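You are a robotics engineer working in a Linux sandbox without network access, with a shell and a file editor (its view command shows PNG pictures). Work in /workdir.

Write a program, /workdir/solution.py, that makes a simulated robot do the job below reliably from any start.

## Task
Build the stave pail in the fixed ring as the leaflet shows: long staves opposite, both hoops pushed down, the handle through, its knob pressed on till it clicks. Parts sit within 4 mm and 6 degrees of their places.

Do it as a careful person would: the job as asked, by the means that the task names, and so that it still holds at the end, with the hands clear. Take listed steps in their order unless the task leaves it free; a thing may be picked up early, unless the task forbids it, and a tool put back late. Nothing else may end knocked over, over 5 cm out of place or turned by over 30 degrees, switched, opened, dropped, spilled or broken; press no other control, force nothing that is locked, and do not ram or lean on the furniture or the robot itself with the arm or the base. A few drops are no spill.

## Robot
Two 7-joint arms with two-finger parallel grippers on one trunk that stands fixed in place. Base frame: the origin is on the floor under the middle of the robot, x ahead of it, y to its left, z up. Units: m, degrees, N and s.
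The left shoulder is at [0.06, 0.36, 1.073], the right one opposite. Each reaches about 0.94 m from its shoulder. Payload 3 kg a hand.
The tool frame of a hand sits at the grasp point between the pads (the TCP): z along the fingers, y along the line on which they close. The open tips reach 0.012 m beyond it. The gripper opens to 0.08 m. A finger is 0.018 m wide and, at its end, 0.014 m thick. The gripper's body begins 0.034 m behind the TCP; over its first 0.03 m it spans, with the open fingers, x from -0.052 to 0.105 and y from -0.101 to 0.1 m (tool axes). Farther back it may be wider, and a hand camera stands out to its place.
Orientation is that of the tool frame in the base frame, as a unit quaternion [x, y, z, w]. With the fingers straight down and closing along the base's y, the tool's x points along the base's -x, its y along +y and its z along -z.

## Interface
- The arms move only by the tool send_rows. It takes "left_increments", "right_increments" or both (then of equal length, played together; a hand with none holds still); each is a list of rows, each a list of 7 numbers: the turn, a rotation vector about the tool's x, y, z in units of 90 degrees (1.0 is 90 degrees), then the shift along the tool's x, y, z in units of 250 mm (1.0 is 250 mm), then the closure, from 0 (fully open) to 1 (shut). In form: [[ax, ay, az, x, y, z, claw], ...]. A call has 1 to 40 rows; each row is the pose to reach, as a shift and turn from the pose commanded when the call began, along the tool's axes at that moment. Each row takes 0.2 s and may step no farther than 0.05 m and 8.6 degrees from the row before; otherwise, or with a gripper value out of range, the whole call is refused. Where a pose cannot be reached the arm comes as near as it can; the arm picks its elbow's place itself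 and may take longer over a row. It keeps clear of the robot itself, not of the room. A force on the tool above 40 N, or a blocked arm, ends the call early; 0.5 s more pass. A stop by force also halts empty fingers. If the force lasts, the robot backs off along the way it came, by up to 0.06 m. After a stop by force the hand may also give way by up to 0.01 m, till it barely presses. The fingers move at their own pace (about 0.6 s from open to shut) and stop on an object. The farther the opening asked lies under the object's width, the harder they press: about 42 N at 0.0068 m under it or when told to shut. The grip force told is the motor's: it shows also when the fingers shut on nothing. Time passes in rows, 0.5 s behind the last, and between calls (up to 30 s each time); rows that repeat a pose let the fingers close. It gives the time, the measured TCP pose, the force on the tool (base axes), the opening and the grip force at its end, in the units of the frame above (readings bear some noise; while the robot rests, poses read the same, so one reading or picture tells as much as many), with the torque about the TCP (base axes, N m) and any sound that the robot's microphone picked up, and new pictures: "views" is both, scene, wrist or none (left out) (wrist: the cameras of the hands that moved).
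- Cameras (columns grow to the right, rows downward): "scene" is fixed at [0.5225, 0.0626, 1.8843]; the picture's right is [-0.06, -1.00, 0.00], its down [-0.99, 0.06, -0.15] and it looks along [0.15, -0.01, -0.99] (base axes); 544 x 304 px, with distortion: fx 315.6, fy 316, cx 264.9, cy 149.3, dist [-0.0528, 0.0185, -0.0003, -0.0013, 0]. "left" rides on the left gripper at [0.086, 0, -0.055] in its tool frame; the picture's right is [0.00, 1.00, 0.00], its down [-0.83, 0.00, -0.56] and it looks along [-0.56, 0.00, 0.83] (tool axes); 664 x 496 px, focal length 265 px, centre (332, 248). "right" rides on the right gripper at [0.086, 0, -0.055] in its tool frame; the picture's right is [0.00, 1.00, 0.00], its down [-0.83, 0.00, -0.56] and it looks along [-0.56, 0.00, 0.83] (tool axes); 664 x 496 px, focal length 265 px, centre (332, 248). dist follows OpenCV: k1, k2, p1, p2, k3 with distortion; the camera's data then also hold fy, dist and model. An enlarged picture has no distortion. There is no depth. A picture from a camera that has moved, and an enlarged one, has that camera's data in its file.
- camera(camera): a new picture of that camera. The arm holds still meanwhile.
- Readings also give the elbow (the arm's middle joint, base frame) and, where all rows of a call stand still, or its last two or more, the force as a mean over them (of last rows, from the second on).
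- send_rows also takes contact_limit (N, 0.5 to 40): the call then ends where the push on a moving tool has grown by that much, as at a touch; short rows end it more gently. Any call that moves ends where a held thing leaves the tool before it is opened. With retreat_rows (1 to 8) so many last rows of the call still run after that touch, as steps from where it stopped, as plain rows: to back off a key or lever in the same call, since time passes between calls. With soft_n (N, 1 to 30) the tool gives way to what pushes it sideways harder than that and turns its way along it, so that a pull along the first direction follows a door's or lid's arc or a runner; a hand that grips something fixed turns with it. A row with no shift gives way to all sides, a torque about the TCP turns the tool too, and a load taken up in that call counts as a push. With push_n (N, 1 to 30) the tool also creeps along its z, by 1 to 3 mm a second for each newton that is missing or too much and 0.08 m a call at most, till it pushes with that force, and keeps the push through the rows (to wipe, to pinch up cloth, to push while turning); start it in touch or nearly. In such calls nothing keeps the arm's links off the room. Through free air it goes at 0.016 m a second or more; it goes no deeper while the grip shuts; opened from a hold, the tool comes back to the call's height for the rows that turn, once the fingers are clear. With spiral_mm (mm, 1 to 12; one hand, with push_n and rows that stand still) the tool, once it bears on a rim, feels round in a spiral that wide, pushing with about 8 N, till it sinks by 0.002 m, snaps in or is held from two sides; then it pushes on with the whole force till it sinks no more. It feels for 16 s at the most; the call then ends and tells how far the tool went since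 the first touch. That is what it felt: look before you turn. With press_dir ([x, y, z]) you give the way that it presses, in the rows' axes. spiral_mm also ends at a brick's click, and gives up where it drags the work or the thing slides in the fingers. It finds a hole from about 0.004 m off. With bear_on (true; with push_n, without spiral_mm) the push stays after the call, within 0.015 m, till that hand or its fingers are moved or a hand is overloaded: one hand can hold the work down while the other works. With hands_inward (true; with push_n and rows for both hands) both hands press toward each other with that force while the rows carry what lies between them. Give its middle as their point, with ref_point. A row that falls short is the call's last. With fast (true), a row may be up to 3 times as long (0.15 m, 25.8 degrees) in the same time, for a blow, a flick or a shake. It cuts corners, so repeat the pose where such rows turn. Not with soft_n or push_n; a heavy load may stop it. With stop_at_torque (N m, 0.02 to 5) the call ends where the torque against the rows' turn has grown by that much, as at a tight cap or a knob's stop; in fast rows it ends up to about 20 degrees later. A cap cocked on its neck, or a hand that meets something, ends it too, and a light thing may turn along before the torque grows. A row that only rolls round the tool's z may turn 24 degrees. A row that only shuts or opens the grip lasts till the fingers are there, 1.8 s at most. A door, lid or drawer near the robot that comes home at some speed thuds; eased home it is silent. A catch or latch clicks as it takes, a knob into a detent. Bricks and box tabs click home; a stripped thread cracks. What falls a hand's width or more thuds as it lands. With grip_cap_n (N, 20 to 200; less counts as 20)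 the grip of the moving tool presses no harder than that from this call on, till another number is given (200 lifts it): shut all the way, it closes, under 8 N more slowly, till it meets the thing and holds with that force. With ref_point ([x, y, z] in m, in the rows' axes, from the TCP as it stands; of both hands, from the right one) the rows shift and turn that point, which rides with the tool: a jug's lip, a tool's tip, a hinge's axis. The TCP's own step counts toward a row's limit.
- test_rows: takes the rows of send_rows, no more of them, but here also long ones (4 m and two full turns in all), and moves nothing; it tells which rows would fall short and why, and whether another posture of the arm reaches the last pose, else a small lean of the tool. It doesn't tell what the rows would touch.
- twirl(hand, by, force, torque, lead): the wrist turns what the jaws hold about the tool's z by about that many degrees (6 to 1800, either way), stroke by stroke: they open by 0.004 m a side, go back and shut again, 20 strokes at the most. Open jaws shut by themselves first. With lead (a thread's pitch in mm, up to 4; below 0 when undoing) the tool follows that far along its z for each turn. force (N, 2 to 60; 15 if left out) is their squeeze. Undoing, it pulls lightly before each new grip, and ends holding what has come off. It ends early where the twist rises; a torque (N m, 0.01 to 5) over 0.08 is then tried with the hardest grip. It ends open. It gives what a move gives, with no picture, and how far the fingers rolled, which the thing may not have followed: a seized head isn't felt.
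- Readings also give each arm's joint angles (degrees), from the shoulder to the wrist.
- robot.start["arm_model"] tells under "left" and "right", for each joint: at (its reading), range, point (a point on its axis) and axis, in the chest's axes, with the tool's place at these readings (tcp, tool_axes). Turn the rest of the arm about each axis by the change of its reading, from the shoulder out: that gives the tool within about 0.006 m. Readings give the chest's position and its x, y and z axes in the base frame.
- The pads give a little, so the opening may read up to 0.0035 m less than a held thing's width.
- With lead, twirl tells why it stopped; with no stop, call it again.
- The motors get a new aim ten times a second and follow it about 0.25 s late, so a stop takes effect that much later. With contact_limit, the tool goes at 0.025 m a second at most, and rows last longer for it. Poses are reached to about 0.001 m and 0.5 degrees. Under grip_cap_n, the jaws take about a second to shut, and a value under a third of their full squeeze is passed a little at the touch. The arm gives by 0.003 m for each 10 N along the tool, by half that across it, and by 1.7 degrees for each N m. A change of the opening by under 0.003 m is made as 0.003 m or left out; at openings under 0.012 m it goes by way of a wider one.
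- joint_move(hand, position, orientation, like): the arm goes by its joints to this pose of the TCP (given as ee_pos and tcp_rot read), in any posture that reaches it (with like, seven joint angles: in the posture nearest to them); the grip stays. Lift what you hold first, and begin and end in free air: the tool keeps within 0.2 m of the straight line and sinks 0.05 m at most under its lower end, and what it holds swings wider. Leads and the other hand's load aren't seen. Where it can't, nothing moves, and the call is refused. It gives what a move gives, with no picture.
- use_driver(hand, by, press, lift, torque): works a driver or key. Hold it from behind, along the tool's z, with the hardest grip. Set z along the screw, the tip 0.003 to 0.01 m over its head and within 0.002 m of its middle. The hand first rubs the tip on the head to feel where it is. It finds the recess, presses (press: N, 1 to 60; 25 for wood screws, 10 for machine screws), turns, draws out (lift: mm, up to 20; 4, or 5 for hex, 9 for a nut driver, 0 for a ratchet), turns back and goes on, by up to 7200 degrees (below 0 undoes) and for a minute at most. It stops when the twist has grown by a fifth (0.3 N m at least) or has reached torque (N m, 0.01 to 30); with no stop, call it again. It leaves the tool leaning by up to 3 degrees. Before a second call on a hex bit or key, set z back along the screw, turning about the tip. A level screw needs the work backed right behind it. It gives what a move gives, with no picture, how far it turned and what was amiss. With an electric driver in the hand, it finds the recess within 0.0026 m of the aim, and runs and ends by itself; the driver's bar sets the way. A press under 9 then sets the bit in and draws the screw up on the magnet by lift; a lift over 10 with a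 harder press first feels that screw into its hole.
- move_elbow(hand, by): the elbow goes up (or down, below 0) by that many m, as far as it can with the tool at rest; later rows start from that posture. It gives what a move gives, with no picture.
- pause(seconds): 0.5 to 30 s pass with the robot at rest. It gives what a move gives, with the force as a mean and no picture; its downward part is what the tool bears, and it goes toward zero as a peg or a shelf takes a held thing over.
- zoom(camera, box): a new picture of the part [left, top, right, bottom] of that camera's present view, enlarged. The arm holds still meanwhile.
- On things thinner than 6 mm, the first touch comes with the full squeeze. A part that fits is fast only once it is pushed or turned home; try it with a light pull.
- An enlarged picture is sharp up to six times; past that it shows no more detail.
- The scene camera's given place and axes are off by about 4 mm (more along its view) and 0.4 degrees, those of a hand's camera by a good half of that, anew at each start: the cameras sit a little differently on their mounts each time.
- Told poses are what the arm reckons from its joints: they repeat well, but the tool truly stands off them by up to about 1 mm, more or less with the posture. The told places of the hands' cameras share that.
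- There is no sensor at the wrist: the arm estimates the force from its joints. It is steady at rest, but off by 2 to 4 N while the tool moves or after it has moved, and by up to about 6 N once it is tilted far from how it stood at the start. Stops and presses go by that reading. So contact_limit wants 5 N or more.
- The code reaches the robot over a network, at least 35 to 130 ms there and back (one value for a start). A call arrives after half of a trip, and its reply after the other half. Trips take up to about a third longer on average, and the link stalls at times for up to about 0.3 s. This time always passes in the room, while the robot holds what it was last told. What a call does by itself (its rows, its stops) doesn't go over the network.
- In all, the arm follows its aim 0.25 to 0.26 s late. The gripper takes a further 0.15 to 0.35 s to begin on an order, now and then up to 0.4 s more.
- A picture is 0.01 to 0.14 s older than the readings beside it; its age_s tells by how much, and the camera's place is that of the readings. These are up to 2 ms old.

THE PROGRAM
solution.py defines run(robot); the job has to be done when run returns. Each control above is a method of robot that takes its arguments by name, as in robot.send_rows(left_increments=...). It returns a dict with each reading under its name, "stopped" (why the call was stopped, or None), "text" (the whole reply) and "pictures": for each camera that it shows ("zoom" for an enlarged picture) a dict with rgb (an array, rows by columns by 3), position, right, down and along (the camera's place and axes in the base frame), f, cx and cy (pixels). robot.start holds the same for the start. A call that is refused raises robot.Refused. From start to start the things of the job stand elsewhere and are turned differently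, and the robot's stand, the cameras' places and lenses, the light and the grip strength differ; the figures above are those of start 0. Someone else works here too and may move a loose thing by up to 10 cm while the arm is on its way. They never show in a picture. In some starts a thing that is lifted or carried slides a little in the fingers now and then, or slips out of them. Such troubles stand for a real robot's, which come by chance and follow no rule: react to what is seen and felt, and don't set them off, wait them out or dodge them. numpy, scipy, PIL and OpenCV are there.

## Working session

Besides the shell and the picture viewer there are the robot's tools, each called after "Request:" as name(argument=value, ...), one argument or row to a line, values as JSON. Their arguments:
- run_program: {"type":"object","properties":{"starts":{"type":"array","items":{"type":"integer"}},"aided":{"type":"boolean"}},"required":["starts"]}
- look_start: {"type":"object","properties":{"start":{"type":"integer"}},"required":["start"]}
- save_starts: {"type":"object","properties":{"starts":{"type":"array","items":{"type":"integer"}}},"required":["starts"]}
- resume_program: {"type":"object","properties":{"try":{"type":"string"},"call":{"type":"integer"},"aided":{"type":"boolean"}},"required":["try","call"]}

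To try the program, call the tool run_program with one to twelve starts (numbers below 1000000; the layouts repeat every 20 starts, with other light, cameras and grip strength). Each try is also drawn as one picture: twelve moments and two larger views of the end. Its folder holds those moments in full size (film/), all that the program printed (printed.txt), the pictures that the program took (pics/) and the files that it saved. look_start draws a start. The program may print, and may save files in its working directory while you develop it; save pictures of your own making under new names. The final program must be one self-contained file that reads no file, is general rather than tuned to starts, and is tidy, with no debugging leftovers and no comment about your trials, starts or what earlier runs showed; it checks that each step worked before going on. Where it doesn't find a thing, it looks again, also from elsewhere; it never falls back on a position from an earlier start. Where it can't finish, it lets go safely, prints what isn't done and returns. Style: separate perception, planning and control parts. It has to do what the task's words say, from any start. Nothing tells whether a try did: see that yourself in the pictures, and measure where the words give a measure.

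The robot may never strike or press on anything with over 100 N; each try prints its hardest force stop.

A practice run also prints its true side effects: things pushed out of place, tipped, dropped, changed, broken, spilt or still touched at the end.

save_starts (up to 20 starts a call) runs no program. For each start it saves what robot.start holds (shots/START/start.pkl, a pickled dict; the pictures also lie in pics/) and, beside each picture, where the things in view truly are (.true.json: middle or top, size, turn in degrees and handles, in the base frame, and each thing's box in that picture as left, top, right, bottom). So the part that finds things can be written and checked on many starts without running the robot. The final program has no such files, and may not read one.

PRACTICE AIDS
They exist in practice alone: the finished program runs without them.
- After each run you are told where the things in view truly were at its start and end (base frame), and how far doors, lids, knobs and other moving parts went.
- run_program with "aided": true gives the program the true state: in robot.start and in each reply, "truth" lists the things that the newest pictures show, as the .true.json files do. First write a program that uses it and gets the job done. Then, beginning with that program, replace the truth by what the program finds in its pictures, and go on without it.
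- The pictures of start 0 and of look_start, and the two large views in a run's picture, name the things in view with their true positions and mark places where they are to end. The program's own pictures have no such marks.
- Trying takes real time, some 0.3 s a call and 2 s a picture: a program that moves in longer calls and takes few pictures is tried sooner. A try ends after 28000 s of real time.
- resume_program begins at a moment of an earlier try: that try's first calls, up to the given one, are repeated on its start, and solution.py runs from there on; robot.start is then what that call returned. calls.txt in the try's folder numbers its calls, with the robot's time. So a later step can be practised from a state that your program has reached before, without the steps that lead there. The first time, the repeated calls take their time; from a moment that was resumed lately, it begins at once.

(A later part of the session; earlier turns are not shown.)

View /workdir/pics/scenes0.png

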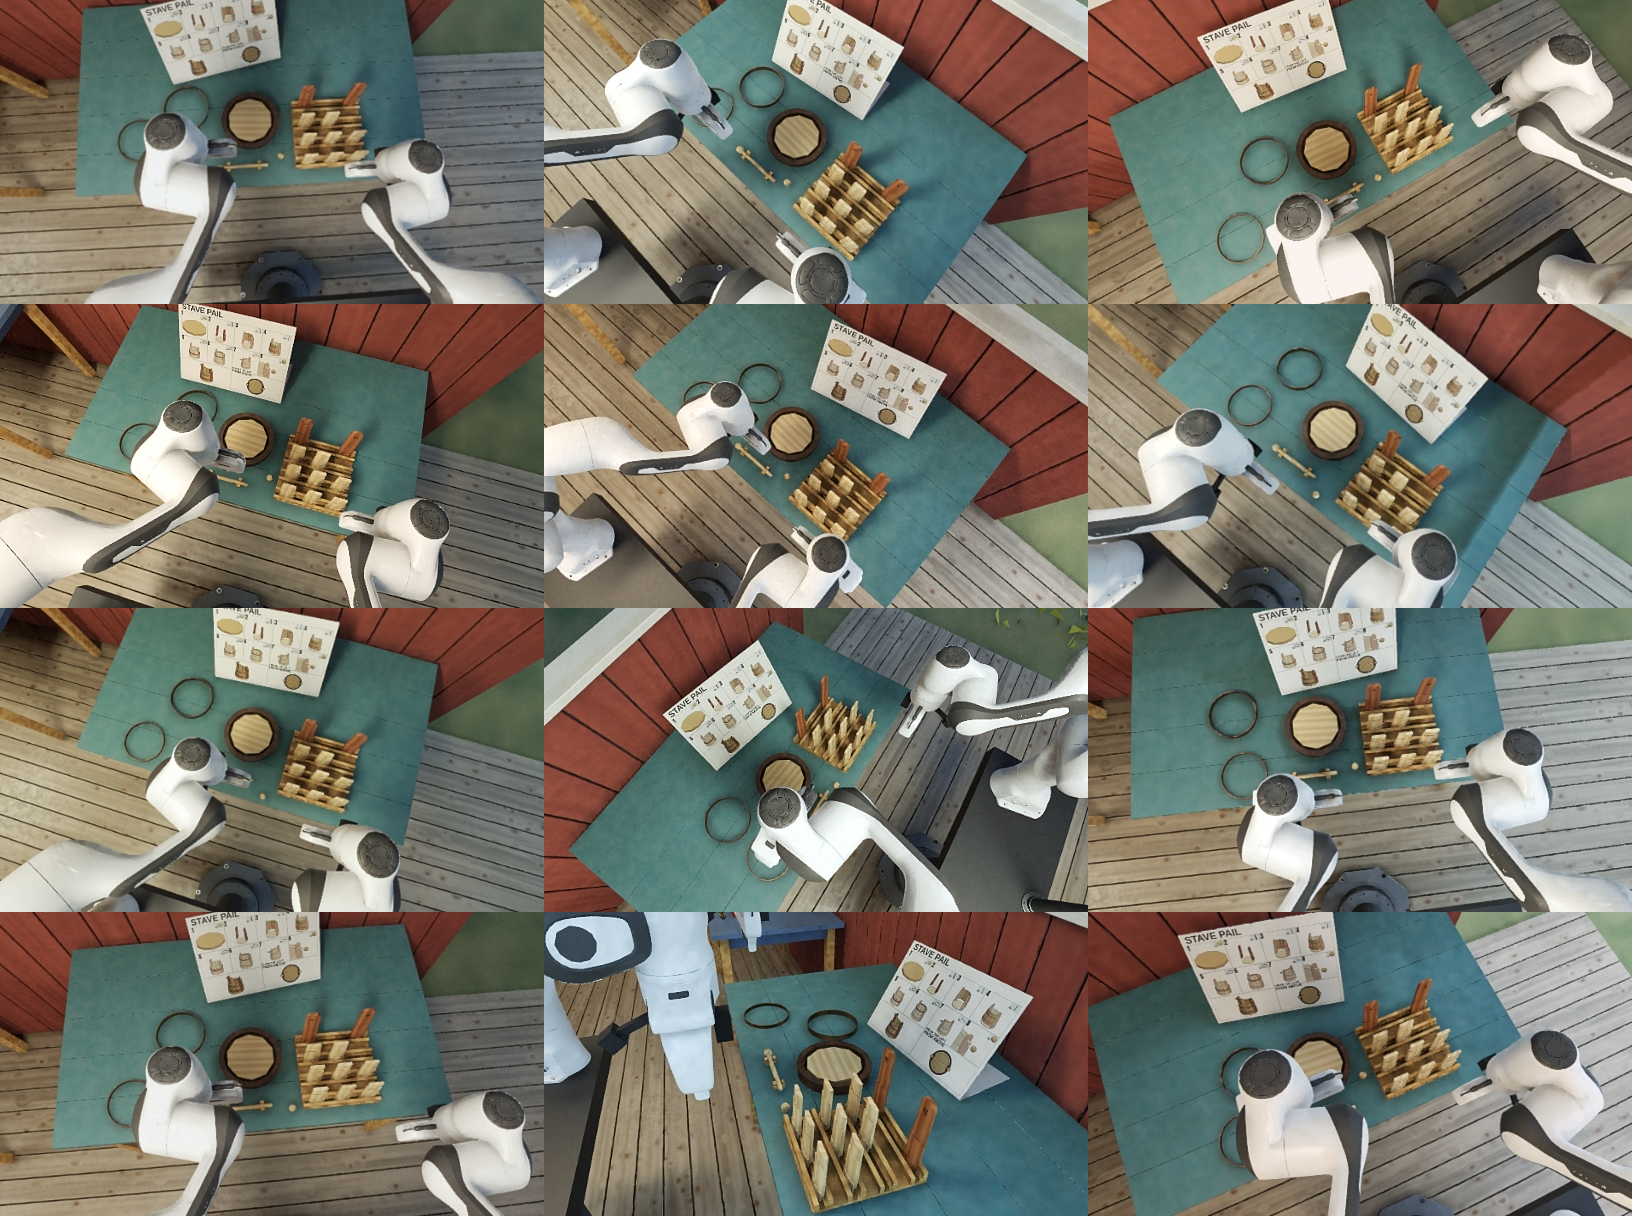

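View /workdir/pics/scenes1.png

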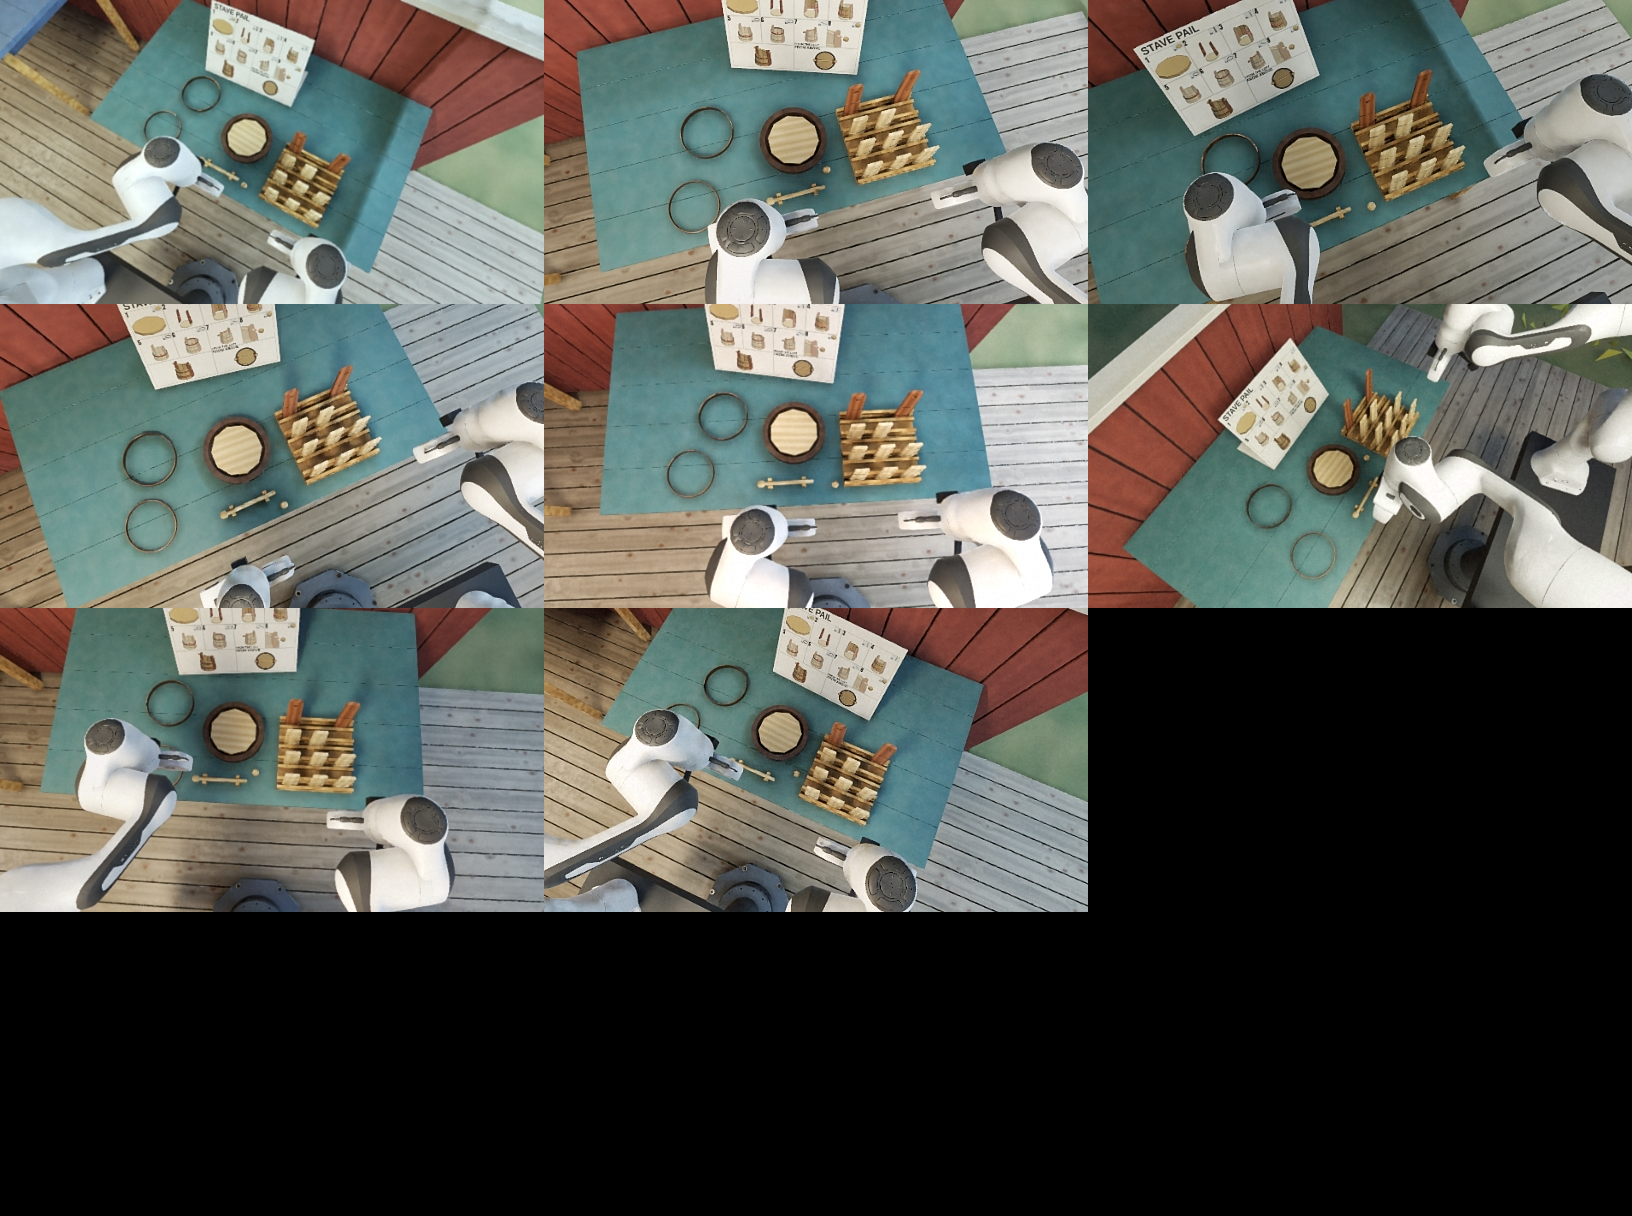

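```bash
cd /workdir; cat > solution.py <<'E'
import numpy as np
from PIL import Image
def run(robot):
    print([a for a in dir(robot) if not a.startswith('_')])
    print(robot.start.keys())
    import json
    print(json.dumps(robot.start.get('truth'),default=str)[:6000])
    r=robot.zoom(camera='scene',box=[160,0,310,85])
    print(r['text']); print({k:(v.shape if k=='rgb' else v) for k,v in r['pictures']['zoom'].items()})
    robot.zoom(camera='scene',box=[170,10,240,55])
    robot.zoom(camera='scene',box=[230,10,300,55])
    robot.zoom(camera='scene',box=[170,35,240,80])
    robot.zoom(camera='scene',box=[230,35,300,80])
    robot.zoom(camera='scene',box=[205,90,295,170])
    robot.zoom(camera='scene',box=[205,160,300,200])
    robot.zoom(camera='scene',box=[285,80,390,190])
E
```

```text
(no output)
```

Request:
run_program(
  starts=[16],
  aided=true,
)

```text
start 16: the program ran to its end; ended at 1 s after 8 calls; force stops 0; side effects: none; picture: runs/002_start16/film.png
truly, at the start (base frame, m): long stave middle [0.854, -0.263, 0.843], turned -180.0 degrees; short stave middle [0.785, -0.18, 0.81], turned -180.0 degrees; short stave middle [0.785, -0.097, 0.81], turned -180.0 degrees; short stave middle [0.717, -0.263, 0.81], turned -180.0 degrees; short stave middle [0.717, -0.18, 0.81], turned -180.0 degrees; long stave middle [0.854, -0.097, 0.843], turned -180.0 degrees; short stave middle [0.717, -0.097, 0.81], turned -180.0 degrees; short stave middle [0.649, -0.263, 0.81], turned -180.0 degrees; short stave middle [0.649, -0.18, 0.81], turned -180.0 degrees; short stave middle [0.649, -0.097, 0.81], turned -180.0 degrees; broad hoop middle [0.883, 0.339, 0.749], turned -89.0 degrees; narrow hoop middle [0.692, 0.448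, 0.746], turned -91.0 degrees; pail handle middle [0.644, 0.134, 0.758], turned 0.0 degrees; handle knob middle [0.632, -0.026, 0.75], turned 18.0 degrees; pail bottom middle [0.81, 0.1, 0.761], turned -90.0 degrees
truly, at the end (base frame, m): long stave middle [0.854, -0.263, 0.843], turned -180.0 degrees; short stave middle [0.785, -0.18, 0.81], turned -180.0 degrees; short stave middle [0.785, -0.097, 0.81], turned -180.0 degrees; short stave middle [0.717, -0.263, 0.81], turned -180.0 degrees; short stave middle [0.717, -0.18, 0.81], turned -180.0 degrees; long stave middle [0.854, -0.097, 0.843], turned -180.0 degrees; short stave middle [0.717, -0.097, 0.81], turned -180.0 degrees; short stave middle [0.649, -0.263, 0.81], turned -180.0 degrees; short stave middle [0.649, -0.18, 0.81], turned -180.0 degrees; short stave middle [0.649, -0.097, 0.81], turned -180.0 degrees; broad hoop middle [0.883, 0.339, 0.749], turned -89.0 degrees; narrow hoop middle [0.692, 0.448, 0.746], turned -91.0 degrees; pail handle middle [0.644, 0.134, 0.758], turned 0.0 degrees; handle knob middle [0.632, -0.026, 0.75], turned 18.0 degrees; pail bottom middle [0.81, 0.1, 0.761], turned -90.0 degrees
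st axes', 'truth', 'pictures', 'arm_model'])
[{"name": "long stave", "centre": [0.854, -0.263, 0.843], "size": [0.024, 0.051, 0.19], "yaw": -180.0, "tilt": 0, "foot_top_z": [0.748, 0.938]}, {"name": "short stave", "centre": [0.785, -0.18, 0.81], "size": [0.021, 0.051, 0.125], "yaw": -180.0, "tilt": 0, "foot_top_z": [0.748, 0.873]}, {"name": "short stave", "centre": [0.785, -0.097, 0.81], "size": [0.021, 0.051, 0.125], "yaw": -180.0, "tilt": 0, "foot_top_z": [0.748, 0.873]}, {"name": "short stave", "centre": [0.717, -0.263, 0.81], "size": [0.021, 0.051, 0.125], "yaw": -180.0, "tilt": 0, "foot_top_z": [0.748, 0.873]}, {"name": "short stave", "centre": [0.717, -0.18, 0.81], "size": [0.021, 0.051, 0.125], "yaw": -180.0, "tilt": 0, "foot_top_z": [0.748, 0.873]}, {"name": "long stave", "centre": [0.854, -0.097, 0.843], "size": [0.024, 0.051, 0.19], "yaw": -180.0, "tilt": 0, "foot_top_z": [0.748, 0.938]}, {"name": "short stave", "centre": [0.717, -0.097, 0.81], "size": [0.021, 0.051, 0.125], "yaw": -180.0, "tilt": 0, "foot_top_z": [0.748, 0.873]}, {"name": "short stave", "centre": [0.649, -0.263, 0.81], "size": [0.021, 0.051, 0.125], "yaw": -180.0, "tilt": 0, "foot_top_z": [0.748, 0.873]}, {"name": "short stave", "centre": [0.649, -0.18, 0.81], "size": [0.021, 0.051, 0.125], "yaw": -180.0, "tilt": 0, "foot_top_z": [0.748, 0.873]}, {"name": "short stave", "centre": [0.649, -0.097, 0.81], "size": [0.021, 0.051, 0.125], "yaw": -180.0, "tilt": 0, "foot_top_z": [0.748, 0.873]}, {"name": "broad hoop", "centre": [0.883, 0.339, 0.749], "size": [0.167, 0.167, 0.018], "yaw": -89.0, "tilt": 0, "foot_top_z": [0.74, 0.758]}, {"name": "narrow hoop", "centre": [0.692, 0.448, 0.746], "size": [0.156, 0.156, 0.012], "yaw": -91.0, "tilt": 0, "foot_top_z": [0.74, 0.752]}, {"name": "pail handle", "centre":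 [0.644, 0.134, 0.758], "size": [0.022, 0.022, 0.18], "yaw": 0.0, "tilt": 90, "foot_top_z": [0.745, 0.77]}, {"name": "handle knob", "centre": [0.632, -0.026, 0.75], "size": [0.022, 0.022, 0.02], "yaw": 18.0, "tilt": 0, "foot_top_z": [0.74, 0.76]}, {"name": "pail bottom", "centre": [0.81, 0.1, 0.761], "size": [0.15, 0.158, 0.012], "yaw": -90.0, "tilt": 0, "foot_top_z": [0.755, 0.767]}]
3.54 times; it has an f, cx and cy of its own
{'position': array([0.5155, 0.068 , 1.7995]), 'right': array([-0.0522, -0.9986,  0.    ]), 'down': array([-0.9767,  0.0511, -0.2083]), 'along': array([ 0.208 , -0.0109, -0.9781]), 'f': 1153.6, 'cx': 379.0, 'cy': 534.7, 'age_s': 0.082, 'rgb': (307, 544, 3)}
```

Request:
look_start(
  start=10,
)

```text
time: 0.0
left_ee_pos: [0.6252, 0.2469, 1.0873]
left_tcp_rot: [0.0, 1.0, 0.0, 0.0]
left_wrist_force: [0.0, 0.0, 0.0]
left_torque: [0.0, 0.0, 0.0]
left_gripper_width: 0.0799
left_grasp_force: 0.0
left_joint angles: [7.7, 4.3, 3.7, 110.8, -0.3, 65.0, 11.5]
left_elbow: [0.164, 0.341, 1.3821]
right_ee_pos: [0.4763, -0.2454, 1.0896]
right_tcp_rot: [0.0, 1.0, 0.0, 0.0]
right_wrist_force: [0.0, 0.0, 0.0]
right_torque: [0.0, 0.0, 0.0]
right_gripper_width: 0.0799
right_grasp_force: 0.1
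right_joint angles: [7.7, -21.1, 7.1, 137.9, 2.9, 63.0, 13.1]
right_elbow: [0.0221, -0.355, 1.3969]
chest position: [-0.0, 0.0, 1.073]
chest axes: [[1.0, 0.0, 0.0], [0.0, 1.0, 0.0], [0.0, 0.0, 1.0]]
pictures: runs/003_start10/pics/000_scene.png, runs/003_start10/pics/000_right.png, runs/003_start10/pics/000_left.png
```

```bash
cd /workdir; ls -R runs/002_start16; cat runs/002_start16/printed.txt | cut -c1-1500; cat runs/002_start16/calls.txt; python3 -c "
from PIL import Image
import glob
fs=sorted(glob.glob('runs/002_start16/pics/*zoom.png'))
W=Image.new('RGB',(544*3,480*3))
for i,f in enumerate(fs): W.paste(Image.open(f),(i%3*544,i//3*480))
W.save('pics/m.png')
"
```

```text
runs/002_start16:
calls.txt
film
film.png
pics
printed.txt
solution.py

runs/002_start16/film:
00_0s.png
01_0s.png
02_0s.png
03_0s.png
04_0s.png
05_0s.png
06_1s.png
07_1s.png
08_1s.png
09_1s.png
10_1s.png
11_1s.png

runs/002_start16/pics:
000_left.json
000_left.png
000_right.json
000_right.png
000_scene.json
000_scene.png
001_zoom.json
001_zoom.png
002_zoom.json
002_zoom.png
003_zoom.json
003_zoom.png
004_zoom.json
004_zoom.png
005_zoom.json
005_zoom.png
006_zoom.json
006_zoom.png
007_zoom.json
007_zoom.png
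008_zoom.json
008_zoom.png
['Refused', 'start']
dict_keys(['stopped', 'text', 'time', 'left_ee_pos', 'left_tcp_rot', 'left_wrist_force', 'left_torque', 'left_gripper_width', 'left_grasp_force', 'left_joint angles', 'left_elbow', 'right_ee_pos', 'right_tcp_rot', 'right_wrist_force', 'right_torque', 'right_gripper_width', 'right_grasp_force', 'right_joint angles', 'right_elbow', 'chest position', 'chest axes', 'truth', 'pictures', 'arm_model'])
[{"name": "long stave", "centre": [0.854, -0.263, 0.843], "size": [0.024, 0.051, 0.19], "yaw": -180.0, "tilt": 0, "foot_top_z": [0.748, 0.938]}, {"name": "short stave", "centre": [0.785, -0.18, 0.81], "size": [0.021, 0.051, 0.125], "yaw": -180.0, "tilt": 0, "foot_top_z": [0.748, 0.873]}, {"name": "short stave", "centre": [0.785, -0.097, 0.81], "size": [0.021, 0.051, 0.125], "yaw": -180.0, "tilt": 0, "foot_top_z": [0.748, 0.873]}, {"name": "short stave", "centre": [0.717, -0.263, 0.81], "size": [0.021, 0.051, 0.125], "yaw": -180.0, "tilt": 0, "foot_top_z": [0.748, 0.873]}, {"name": "short stave", "centre": [0.717, -0.18, 0.81], "size": [0.021, 0.051, 0.125], "yaw": -180.0, "tilt": 0, "foot_top_z": [0.748, 0.873]}, {"name": "long stave", "centre": [0.854, -0.097, 0.843], "size": [0.024, 0.051, 0.19], "yaw": -180.0, "tilt": 0, "foot_top_z": [0.748, 0.938]}, {"name": "short stave", "centre": [0.717, -0.097, 0.81], "size": [0.021, 0.051, 0.125], "yaw": -180.0, "tilt": 0, "foot_top_z": [0.748, 0.873]}, {"name": "short stave", "centre": [0.649, -0.263, 0.81], "size": [0.021, 0.051, 0.125], "yaw": -180.0, "tilt": 0, "foot_top_z": [0.748, 0.873]}, {"name": "short stave", "centre": [0.649, -0.18, 0.81], "size": [0.021, 0.051, 0.125], "yaw": -180.0, "tilt": 0, "foot_top_z": [0.748, 0.873]}, {"name": "short stave", "centre": [0.649, -0.097, 0.81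], "size": [0.021, 0.051, 0.125], "yaw": -180.0, "tilt": 0, "foot_top_z": [0.748, 0.873]}, {"name": "broad hoop", "centre": [0.883, 0.339, 0.749]
3.54 times; it has an f, cx and cy of its own
{'position': array([0.5155, 0.068 , 1.7995]), 'right': array([-0.0522, -0.9986,  0.    ]), 'down': array([-0.9767,  0.0511, -0.2083]), 'along': array([ 0.208 , -0.0109, -0.9781]), 'f': 1153.6, 'cx': 379.0, 'cy': 534.7, 'age_s': 0.082, 'rgb': (307, 544, 3)}
1 0.1 s zoom
2 0.2 s zoom
3 0.2 s zoom
4 0.3 s zoom
5 0.4 s zoom
6 0.5 s zoom
7 0.6 s zoom
8 0.7 s zoom
```

View /workdir/pics/m.png

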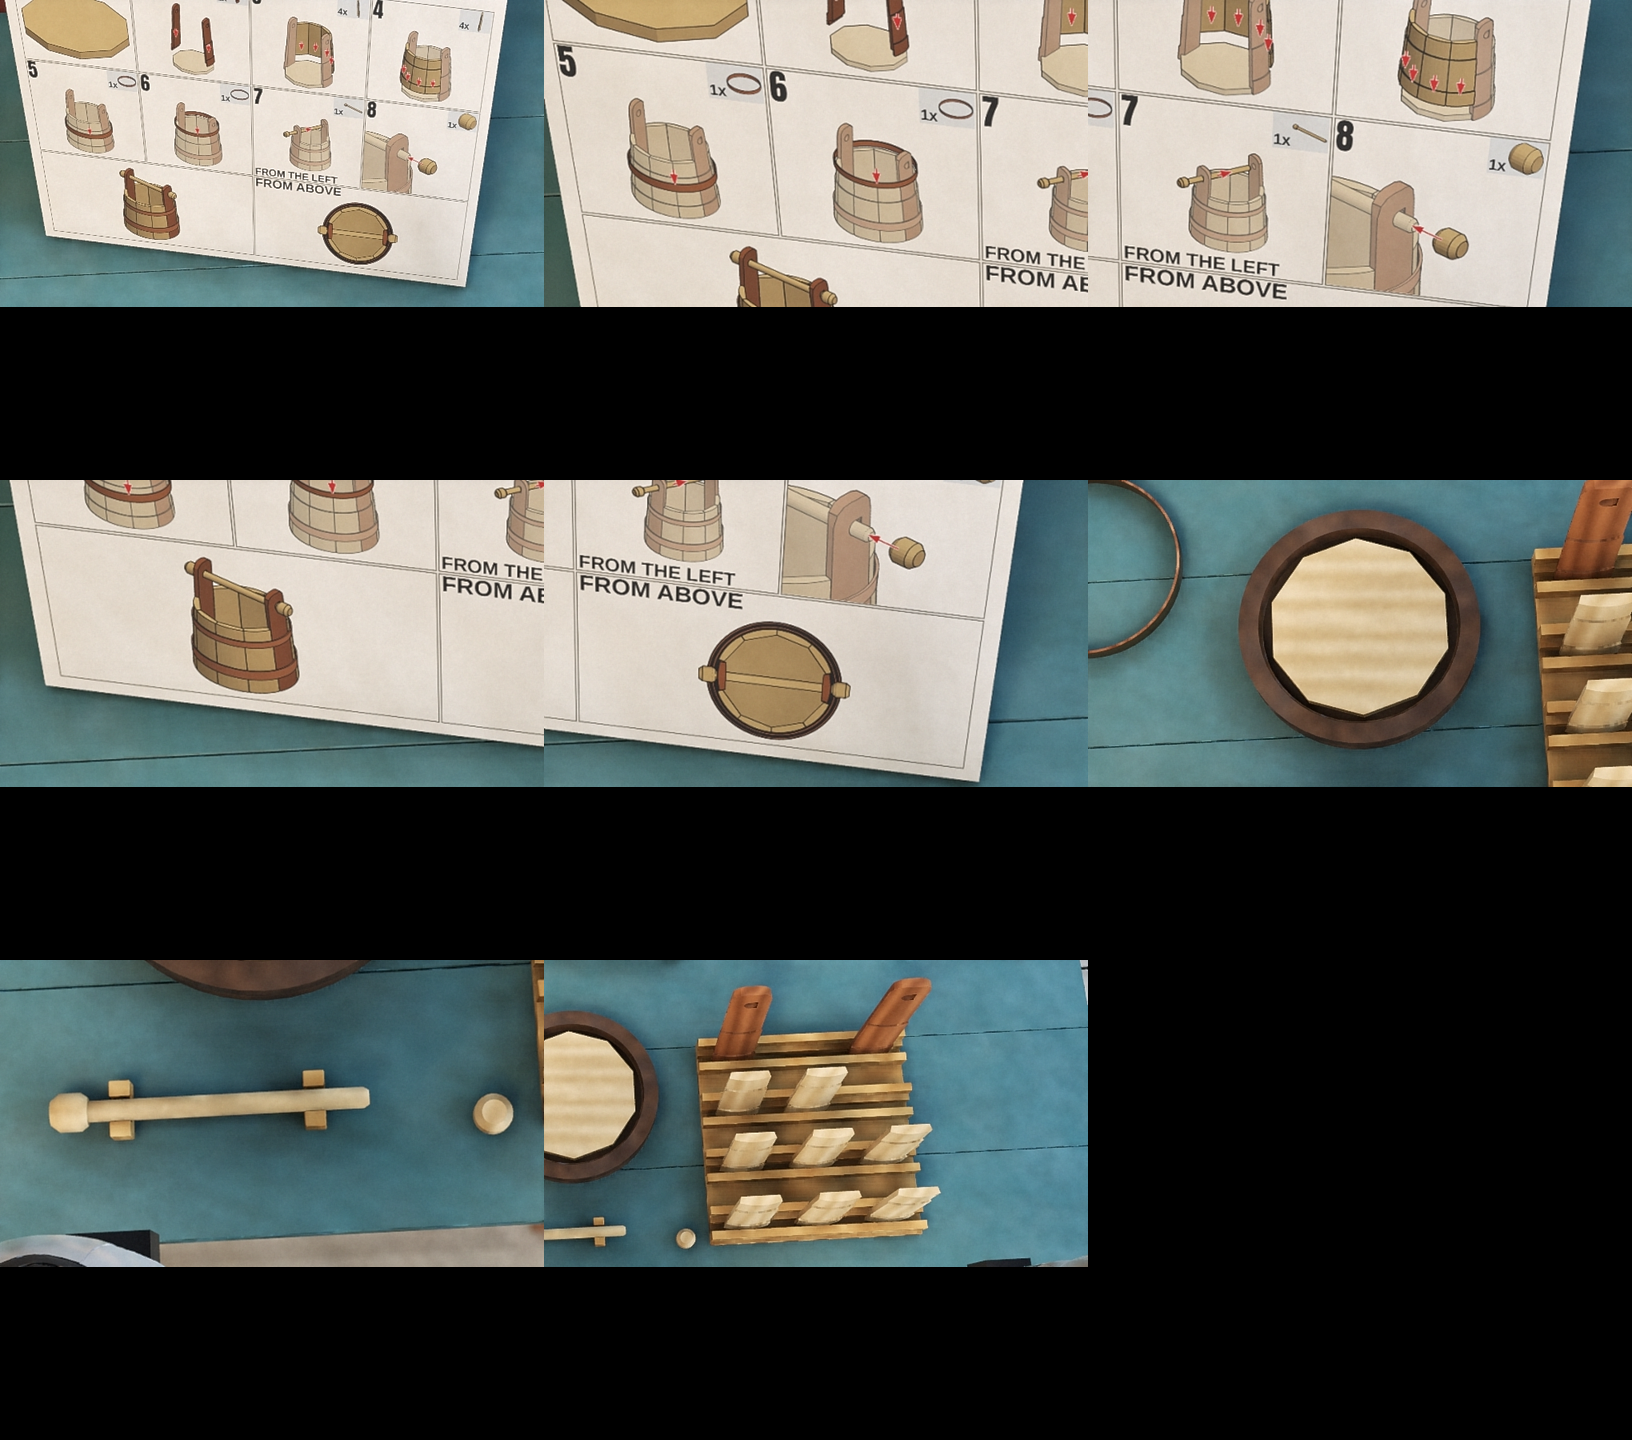

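View /workdir/runs/002_start16/film.png

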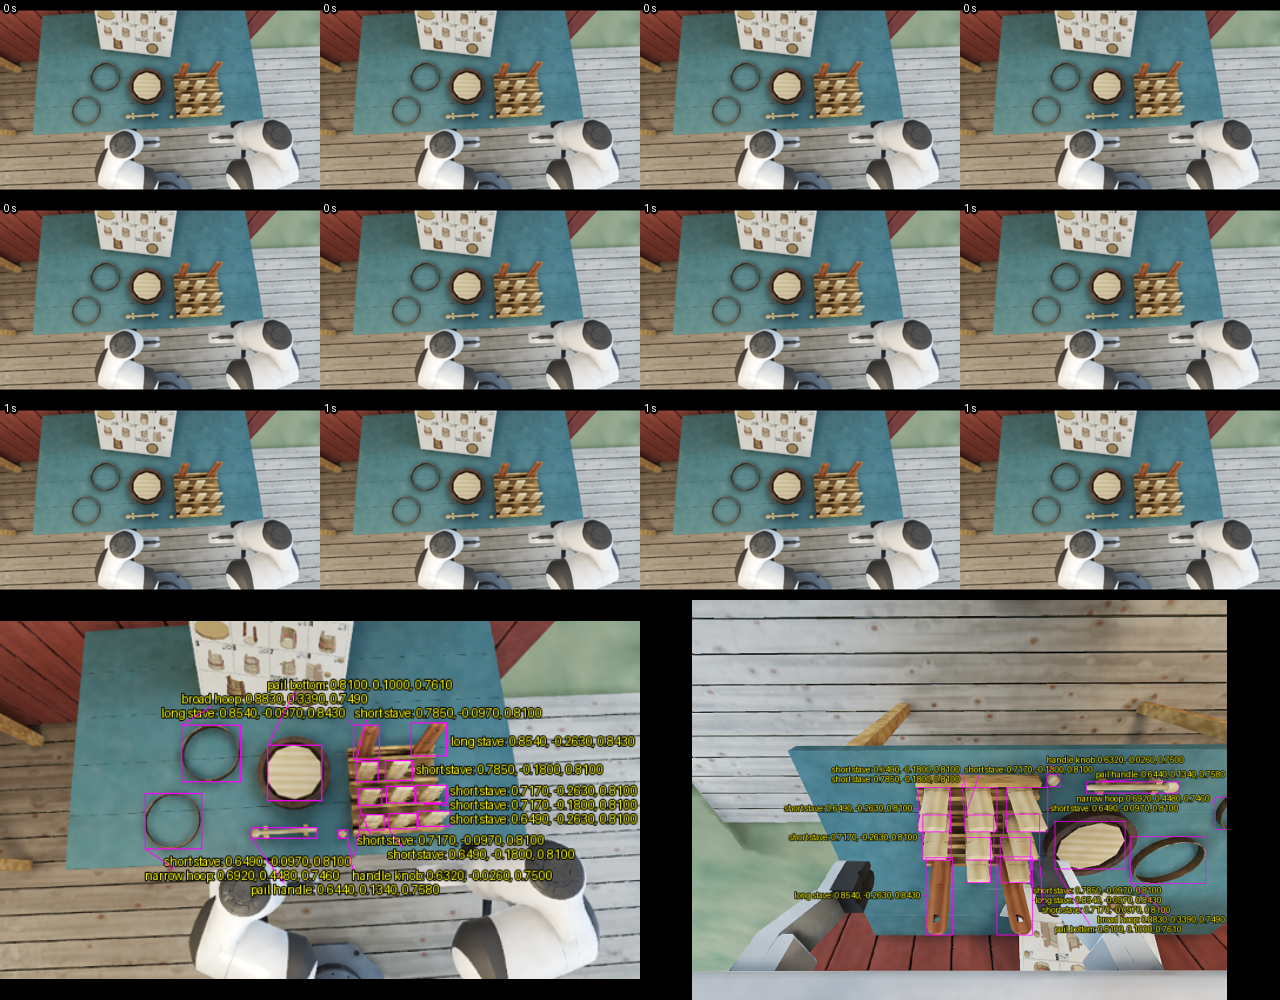

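```bash
mkdir -p /workdir/dev; cd /workdir; cat > dev/base.py <<'E'
import numpy as np, cv2, math
from scipy.spatial.transform import Rotation as Rot, Slerp

def unit(v):
    v=np.asarray(v,float); return v/np.linalg.norm(v)
def rot(axis,deg):
    return Rot.from_rotvec(unit(axis)*math.radians(deg)).as_matrix()
def frame(z,y):
    z=unit(z); y=np.asarray(y,float); y=unit(y-z*(y@z)); return np.column_stack([np.cross(y,z),y,z])
DOWN=frame([0,0,-1],[0,1,0])
CAM_P=np.array([0.086,0,-0.055]); CAM_A=unit([-0.5618,0,0.8272])

class Arm:
    def __init__(s,robot,name):
        s.robot=robot; s.name=name; s.claw=0.0; s.read(robot.start); s.cp,s.cR=s.p.copy(),s.R.copy()
        s.claw=float(np.clip(1-s.width/0.08,0,1)) if s.grip<5 else 1.0
    def read(s,r):
        n=s.name; s.last=r
        s.p=np.array(r[n+'_ee_pos']); s.R=Rot.from_quat(r[n+'_tcp_rot']).as_matrix()
        s.f=np.array(r[n+'_wrist_force']); s.width=r[n+'_gripper_width']; s.grip=r[n+'_grasp_force']; s.q=np.array(r[n+'_joint angles'])
        s.tq=np.array(r[n+'_torque'])
    def rows(s,poses,claw):
        out=[]
        for p,R in poses:
            out.append([*(Rot.from_matrix(s.cR.T@R).as_rotvec()/(np.pi/2)),*(s.cR.T@(p-s.cp)/0.25),claw])
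        return [[float(x) for x in r] for r in out]
    def line(s,p,R,step=0.03,turn=7):
        rv=Rot.from_matrix(s.cR.T@R).as_rotvec()
        n=max(1,int(np.ceil(max(np.linalg.norm(p-s.cp)/step,np.degrees(np.linalg.norm(rv))/turn))))
        return [(s.cp+(p-s.cp)*t,s.cR@Rot.from_rotvec(rv*t).as_matrix()) for t in np.arange(1,n+1)/n]
    def play(s,poses,claw=None,**kw):
        if claw is not None: s.claw=claw
        while poses:
            part,poses=poses[:40],poses[40:]
            r=s.robot.send_rows(**{s.name+'_increments':s.rows(part,s.claw)},**kw); s.read(r)
            if r['stopped']:
                s.cp,s.cR=s.p.copy(),s.R.copy(); break
            s.cp,s.cR=part[-1][0].copy(),part[-1][1].copy()
        return r
    def go(s,p,R=None,claw=None,step=0.03,turn=7,hold=0,**kw):
        R=s.cR if R is None else R; p=np.asarray(p,float)
        ps=s.line(p,R,step,turn); ps+=[ps[-1]]*hold
        r=s.play(ps,claw,**kw)
        e=np.linalg.norm(s.p-p); a=np.degrees(Rot.from_matrix(s.R.T@R).magnitude())
        print(s.name,'go',np.round(p,4),'err %.1fmm %.1fdeg'%(e*1e3,a),'F',s.f,'w',s.width,'q',s.q,r['stopped'] or '')
        if e>0.003 or a>2: print('   TEXT',[l for l in r['text'].split('\n') if not l.startswith(('left_','right_','chest','time'))])
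        return r
    def jm(s,p,R,like=None):
        kw={} if like is None else dict(like=[float(x) for x in like])
        r=s.robot.joint_move(hand=s.name,position=[float(x) for x in p],orientation=[float(x) for x in Rot.from_matrix(R).as_quat()],**kw)
        s.read(r); s.cp,s.cR=np.array(p,float),R.copy(); print(s.name,'jm',s.p,s.q,r['stopped']); return r
    def look(s): return s.robot.camera(camera=s.name)['pictures'][s.name]
    def zoom(s,pt,size,name=None):
        c=s.cp+s.cR@CAM_P; al=s.cR@CAM_A; ri=s.cR[:,1]; dn=np.cross(al,ri); d=np.asarray(pt)-c
        u=332+265*(d@ri)/(d@al); v=248+265*(d@dn)/(d@al); h=265*size/2/(d@al)
        box=[max(0,u-h),max(0,v-h*.747),min(664,u+h),min(496,v+h*.747)]
        return s.robot.zoom(camera=s.name,box=[int(round(b)) for b in box])['pictures']['zoom']
def cam_pose(cam,target,yaxis):
    """tool pose that puts the camera at cam looking at target, picture-right along yaxis"""
    al=unit(np.asarray(target,float)-cam); y=np.asarray(yaxis,float); y=unit(y-al*(y@al))
    Rc=np.column_stack([y,np.cross(al,y),al]); Tc=np.column_stack([[0,1,0],np.cross(CAM_A,[0,1,0]),CAM_A])
    R=Rc@Tc.T; return np.asarray(cam)-R@CAM_P,R
E
cat > dev/kin.py <<'E'
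import numpy as np, pickle
from scipy.spatial.transform import Rotation as Rot
class Kin:
    def __init__(s,m,chest):
        s.at=np.array(m['at']); s.rng=np.array(m['range']); s.pt=np.array(m['point'])+chest; s.ax=np.array(m['axis']); s.ax/=np.linalg.norm(s.ax,axis=1)[:,None]
        s.tcp=np.array(m['tcp'])+chest; s.R0=Rot.from_matrix(np.array(m['tool_axes']).T).as_matrix()
    def fk(s,q):
        R=np.eye(3); t=np.zeros(3); P=[];A=[]
        Rs=Rot.from_rotvec(s.ax*np.radians(q-s.at)[:,None]).as_matrix()
        for i in range(7):
            P.append(R@s.pt[i]+t); A.append(R@s.ax[i])
            t=t+R@(s.pt[i]-Rs[i]@s.pt[i]); R=R@Rs[i]
        return R@s.tcp+t,R@s.R0,np.array(P),np.array(A)
    def ik(s,p,R,q,it=100,margin=3):
        q=np.array(q,float)
        for _ in range(it):
            x,Rr,P,A=s.fk(q); e=np.r_[p-x,0.3*Rot.from_matrix(R@Rr.T).as_rotvec()]
            if np.linalg.norm(e)<1e-4: break
            J=np.r_[np.cross(A,x-P).T,0.3*A.T]
            d=J.T@np.linalg.solve(J@J.T+1e-4*np.eye(6),e); d*=min(1,0.3/np.abs(d).max())
            q=np.clip(q+np.degrees(d),s.rng[:,0]+margin,s.rng[:,1]-margin)
        return q,np.linalg.norm(e)
def load(n=0):
    d=pickle.load(open(f'/workdir/shots/{n}/start.pkl','rb'))
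    return {h:Kin(d['arm_model'][h],np.array(d['chest position'])) for h in ('left','right')}
E
cat > dev/mk.sh <<'E'
#!/bin/bash
cd /workdir; cat "$@" > solution.py
E
chmod +x dev/mk.sh
cat > dev/mont.py <<'E'
import sys,glob
from PIL import Image,ImageDraw
def mont(fs,cols=3,w=544,out='/workdir/pics/m.png'):
    ims=[Image.open(f).convert('RGB') for f in fs]; ims=[i.resize((w,int(i.height*w/i.width)),Image.LANCZOS) for i in ims]
    h=max(i.height for i in ims); rows=(len(ims)+cols-1)//cols
    W=Image.new('RGB',(w*cols,h*rows))
    for k,(i,f) in enumerate(zip(ims,fs)):
        ImageDraw.Draw(i).text((3,3),f.split('/')[-1][:-4],fill=(255,255,0)); W.paste(i,(k%cols*w,k//cols*h))
    W.save(out)
if __name__=='__main__':
    mont(sys.argv[3:],int(sys.argv[1]),int(sys.argv[2]))
E
cat > dev/t1.py <<'E'
def run(robot):
    L=Arm(robot,'left'); Rr=Arm(robot,'right')
    # leaflet
    L.go([0.70,0.2,1.0],frame([0.6,0,-0.8],[0,1,0]),views='wrist')
    L.zoom([1.08,0.15,0.85],0.45)
    # ring
    L.go([0.80,0.1,0.90],DOWN,views='wrist')
    L.zoom([0.81,0.1,0.765],0.26)
    L.zoom([0.88,0.1,0.76],0.09)
    L.zoom([0.74,0.1,0.76],0.09)
    L.zoom([0.81,0.18,0.76],0.09)
    L.go([0.66,0.13,0.85],DOWN,views='wrist')
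    L.zoom([0.644,0.05,0.758],0.07)
    L.zoom([0.644,0.21,0.758],0.07)
    L.zoom([0.74,0.1,0.758],0.1)
    L.go([0.6,0.3,1.0],DOWN)
    # stave from the side
    p,R=cam_pose([0.72,-0.47,0.87],[0.75,-0.263,0.82],[-1,0,0])
    Rr.go([0.62,-0.42,1.0],R); Rr.go(p+[0,0,0.0],R,views='wrist')
    Rr.zoom([0.717,-0.263,0.81],0.2)
    Rr.zoom([0.854,-0.263,0.84],0.3)
E
dev/mk.sh dev/base.py dev/t1.py; python3 -c "
import sys; sys.path.insert(0,'dev')
from base import *; from kin import *
K=load()
p,R=cam_pose([0.72,-0.47,0.87],[0.75,-0.263,0.82],[-1,0,0]);print(p,R,K['right'].ik(p,R,K['right'].at))
p,R=cam_pose([0.72,-0.47,0.87],[0.75,-0.263,0.82],[1,0,0]);print(p,R,K['right'].ik(p,R,K['right'].at))
"
```

```text
[ 0.73308727 -0.3702491   0.88730554] [[-0.07837509 -0.99022226  0.11540028]
 [-0.73502111  0.13559903  0.66434695]
 [-0.6734993  -0.03275339 -0.73846185]] (array([ -23.80804366,   37.85456959,   16.84995391,   97.73186164,
         41.13491283,   53.99033827, -120.54913682]), np.float64(1.4075466395341375e-06))
[ 0.73308727 -0.38914652  0.80907022] [[-0.07837509  0.99022226  0.11540028]
 [-0.34655519 -0.13559903  0.92817693]
 [ 0.93474962  0.03275339  0.35379425]] (array([-28.76216359,  81.81125322,  11.64581042,  59.46544937,
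        81.36741823, 109.50248092,  41.01866756]), np.float64(1.696996754716009e-06))
```

Request:
run_program(
  starts=[16],
)

```text
start 16: the program ran to its end; ended at 14 s after 16 calls; force stops 0; side effects: none; picture: runs/004_start16/film.png
truly, at the start (base frame, m): long stave middle [0.854, -0.263, 0.843], turned -180.0 degrees; short stave middle [0.785, -0.18, 0.81], turned -180.0 degrees; short stave middle [0.785, -0.097, 0.81], turned -180.0 degrees; short stave middle [0.717, -0.263, 0.81], turned -180.0 degrees; short stave middle [0.717, -0.18, 0.81], turned -180.0 degrees; long stave middle [0.854, -0.097, 0.843], turned -180.0 degrees; short stave middle [0.717, -0.097, 0.81], turned -180.0 degrees; short stave middle [0.649, -0.263, 0.81], turned -180.0 degrees; short stave middle [0.649, -0.18, 0.81], turned -180.0 degrees; short stave middle [0.649, -0.097, 0.81], turned -180.0 degrees; broad hoop middle [0.883, 0.339, 0.749], turned -89.0 degrees; narrow hoop middle [0.692, 0.448, 0.746], turned -91.0 degrees; pail handle middle [0.644, 0.134, 0.758], turned 0.0 degrees; handle knob middle [0.632, -0.026, 0.75], turned 18.0 degrees; pail bottom middle [0.81, 0.1, 0.761], turned -90.0 degrees
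truly, at the end (base frame, m): long stave middle [0.854, -0.263, 0.843], turned -180.0 degrees; short stave middle [0.785, -0.18, 0.81], turned -180.0 degrees; short stave middle [0.785, -0.097, 0.81], turned -180.0 degrees; short stave middle [0.717, -0.263, 0.81], turned -180.0 degrees; short stave middle [0.717, -0.18, 0.81], turned -180.0 degrees; long stave middle [0.854, -0.097, 0.843], turned -180.0 degrees; short stave middle [0.717, -0.097, 0.81], turned -180.0 degrees; short stave middle [0.649, -0.263, 0.81], turned -180.0 degrees; short stave middle [0.649, -0.18, 0.81], turned -180.0 degrees; short stave middle [0.649, -0.097, 0.81], turned -180.0 degrees; broad hoop middle [0.883, 0.339, 0.749], turned -89.0 degrees; narrow hoop middle [0.692, 0.448, 0.746], turned -91.0 degrees; pail handle middle [0.644, 0.134, 0.758], turned 0.0 degrees; handle knob middle [0.632, -0.026, 0.75], turned 18.0 degrees; pail bottom middle [0.81, 0.1, 0.761], turned -90.0 degrees
left go [0.7 0.2 1. ] err 0.9mm 0.3deg F [-1.5  0.5  1. ] w 0.08 q [ 19.   14.5  -8.1 123.3 -38.5   7.9  48.2] 
left go [0.8 0.1 0.9] err 1.2mm 0.2deg F [-0.5  1.5  0.7] w 0.08 q [13.9 57.4 10.1 55.  -9.2 68.4 22.7] 
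left go [0.66 0.13 0.85] err 0.6mm 0.2deg F [0.5 1.  0. ] w 0.08 q [ 10.8  33.4  10.8 106.2  -9.1  41.2  26.7] 
left go [0.6 0.3 1. ] err 0.6mm 0.3deg F [ 0.5  0.8 -0.4] w 0.08 q [ -2.5   3.9   9.  124.8  -0.8  51.4   6.8] 
right go [ 0.62 -0.42  1.  ] err 0.5mm 0.3deg F [-0.8 -2.3  0.9] w 0.08 q [   5.1   12.9  -24.3  117.2   51.1   70.1 -129. ] 
right go [ 0.7331 -0.3702  0.8873] err 0.4mm 0.3deg F [-2.4 -3.   0.8] w 0.08 q [   3.7   38.4  -16.7   95.5   60.7   65.8 -128.8]
```

```bash
cd /workdir; ls runs/004_start16/pics/*.png; python3 dev/mont.py 2 664 runs/004_start16/pics/00[1-6]*.png; cp pics/m.png pics/m1.png;  python3 dev/mont.py 2 664 $(ls runs/004_start16/pics/*.png | tail -n 8)
```

```text
runs/004_start16/pics/000_left.png
runs/004_start16/pics/000_right.png
runs/004_start16/pics/000_scene.png
runs/004_start16/pics/001_left.png
runs/004_start16/pics/002_zoom.png
runs/004_start16/pics/003_left.png
runs/004_start16/pics/004_zoom.png
runs/004_start16/pics/005_zoom.png
runs/004_start16/pics/006_zoom.png
runs/004_start16/pics/007_zoom.png
runs/004_start16/pics/008_left.png
runs/004_start16/pics/010_zoom.png
runs/004_start16/pics/011_zoom.png
runs/004_start16/pics/012_zoom.png
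runs/004_start16/pics/016_right.png
runs/004_start16/pics/017_zoom.png
runs/004_start16/pics/018_zoom.png
```

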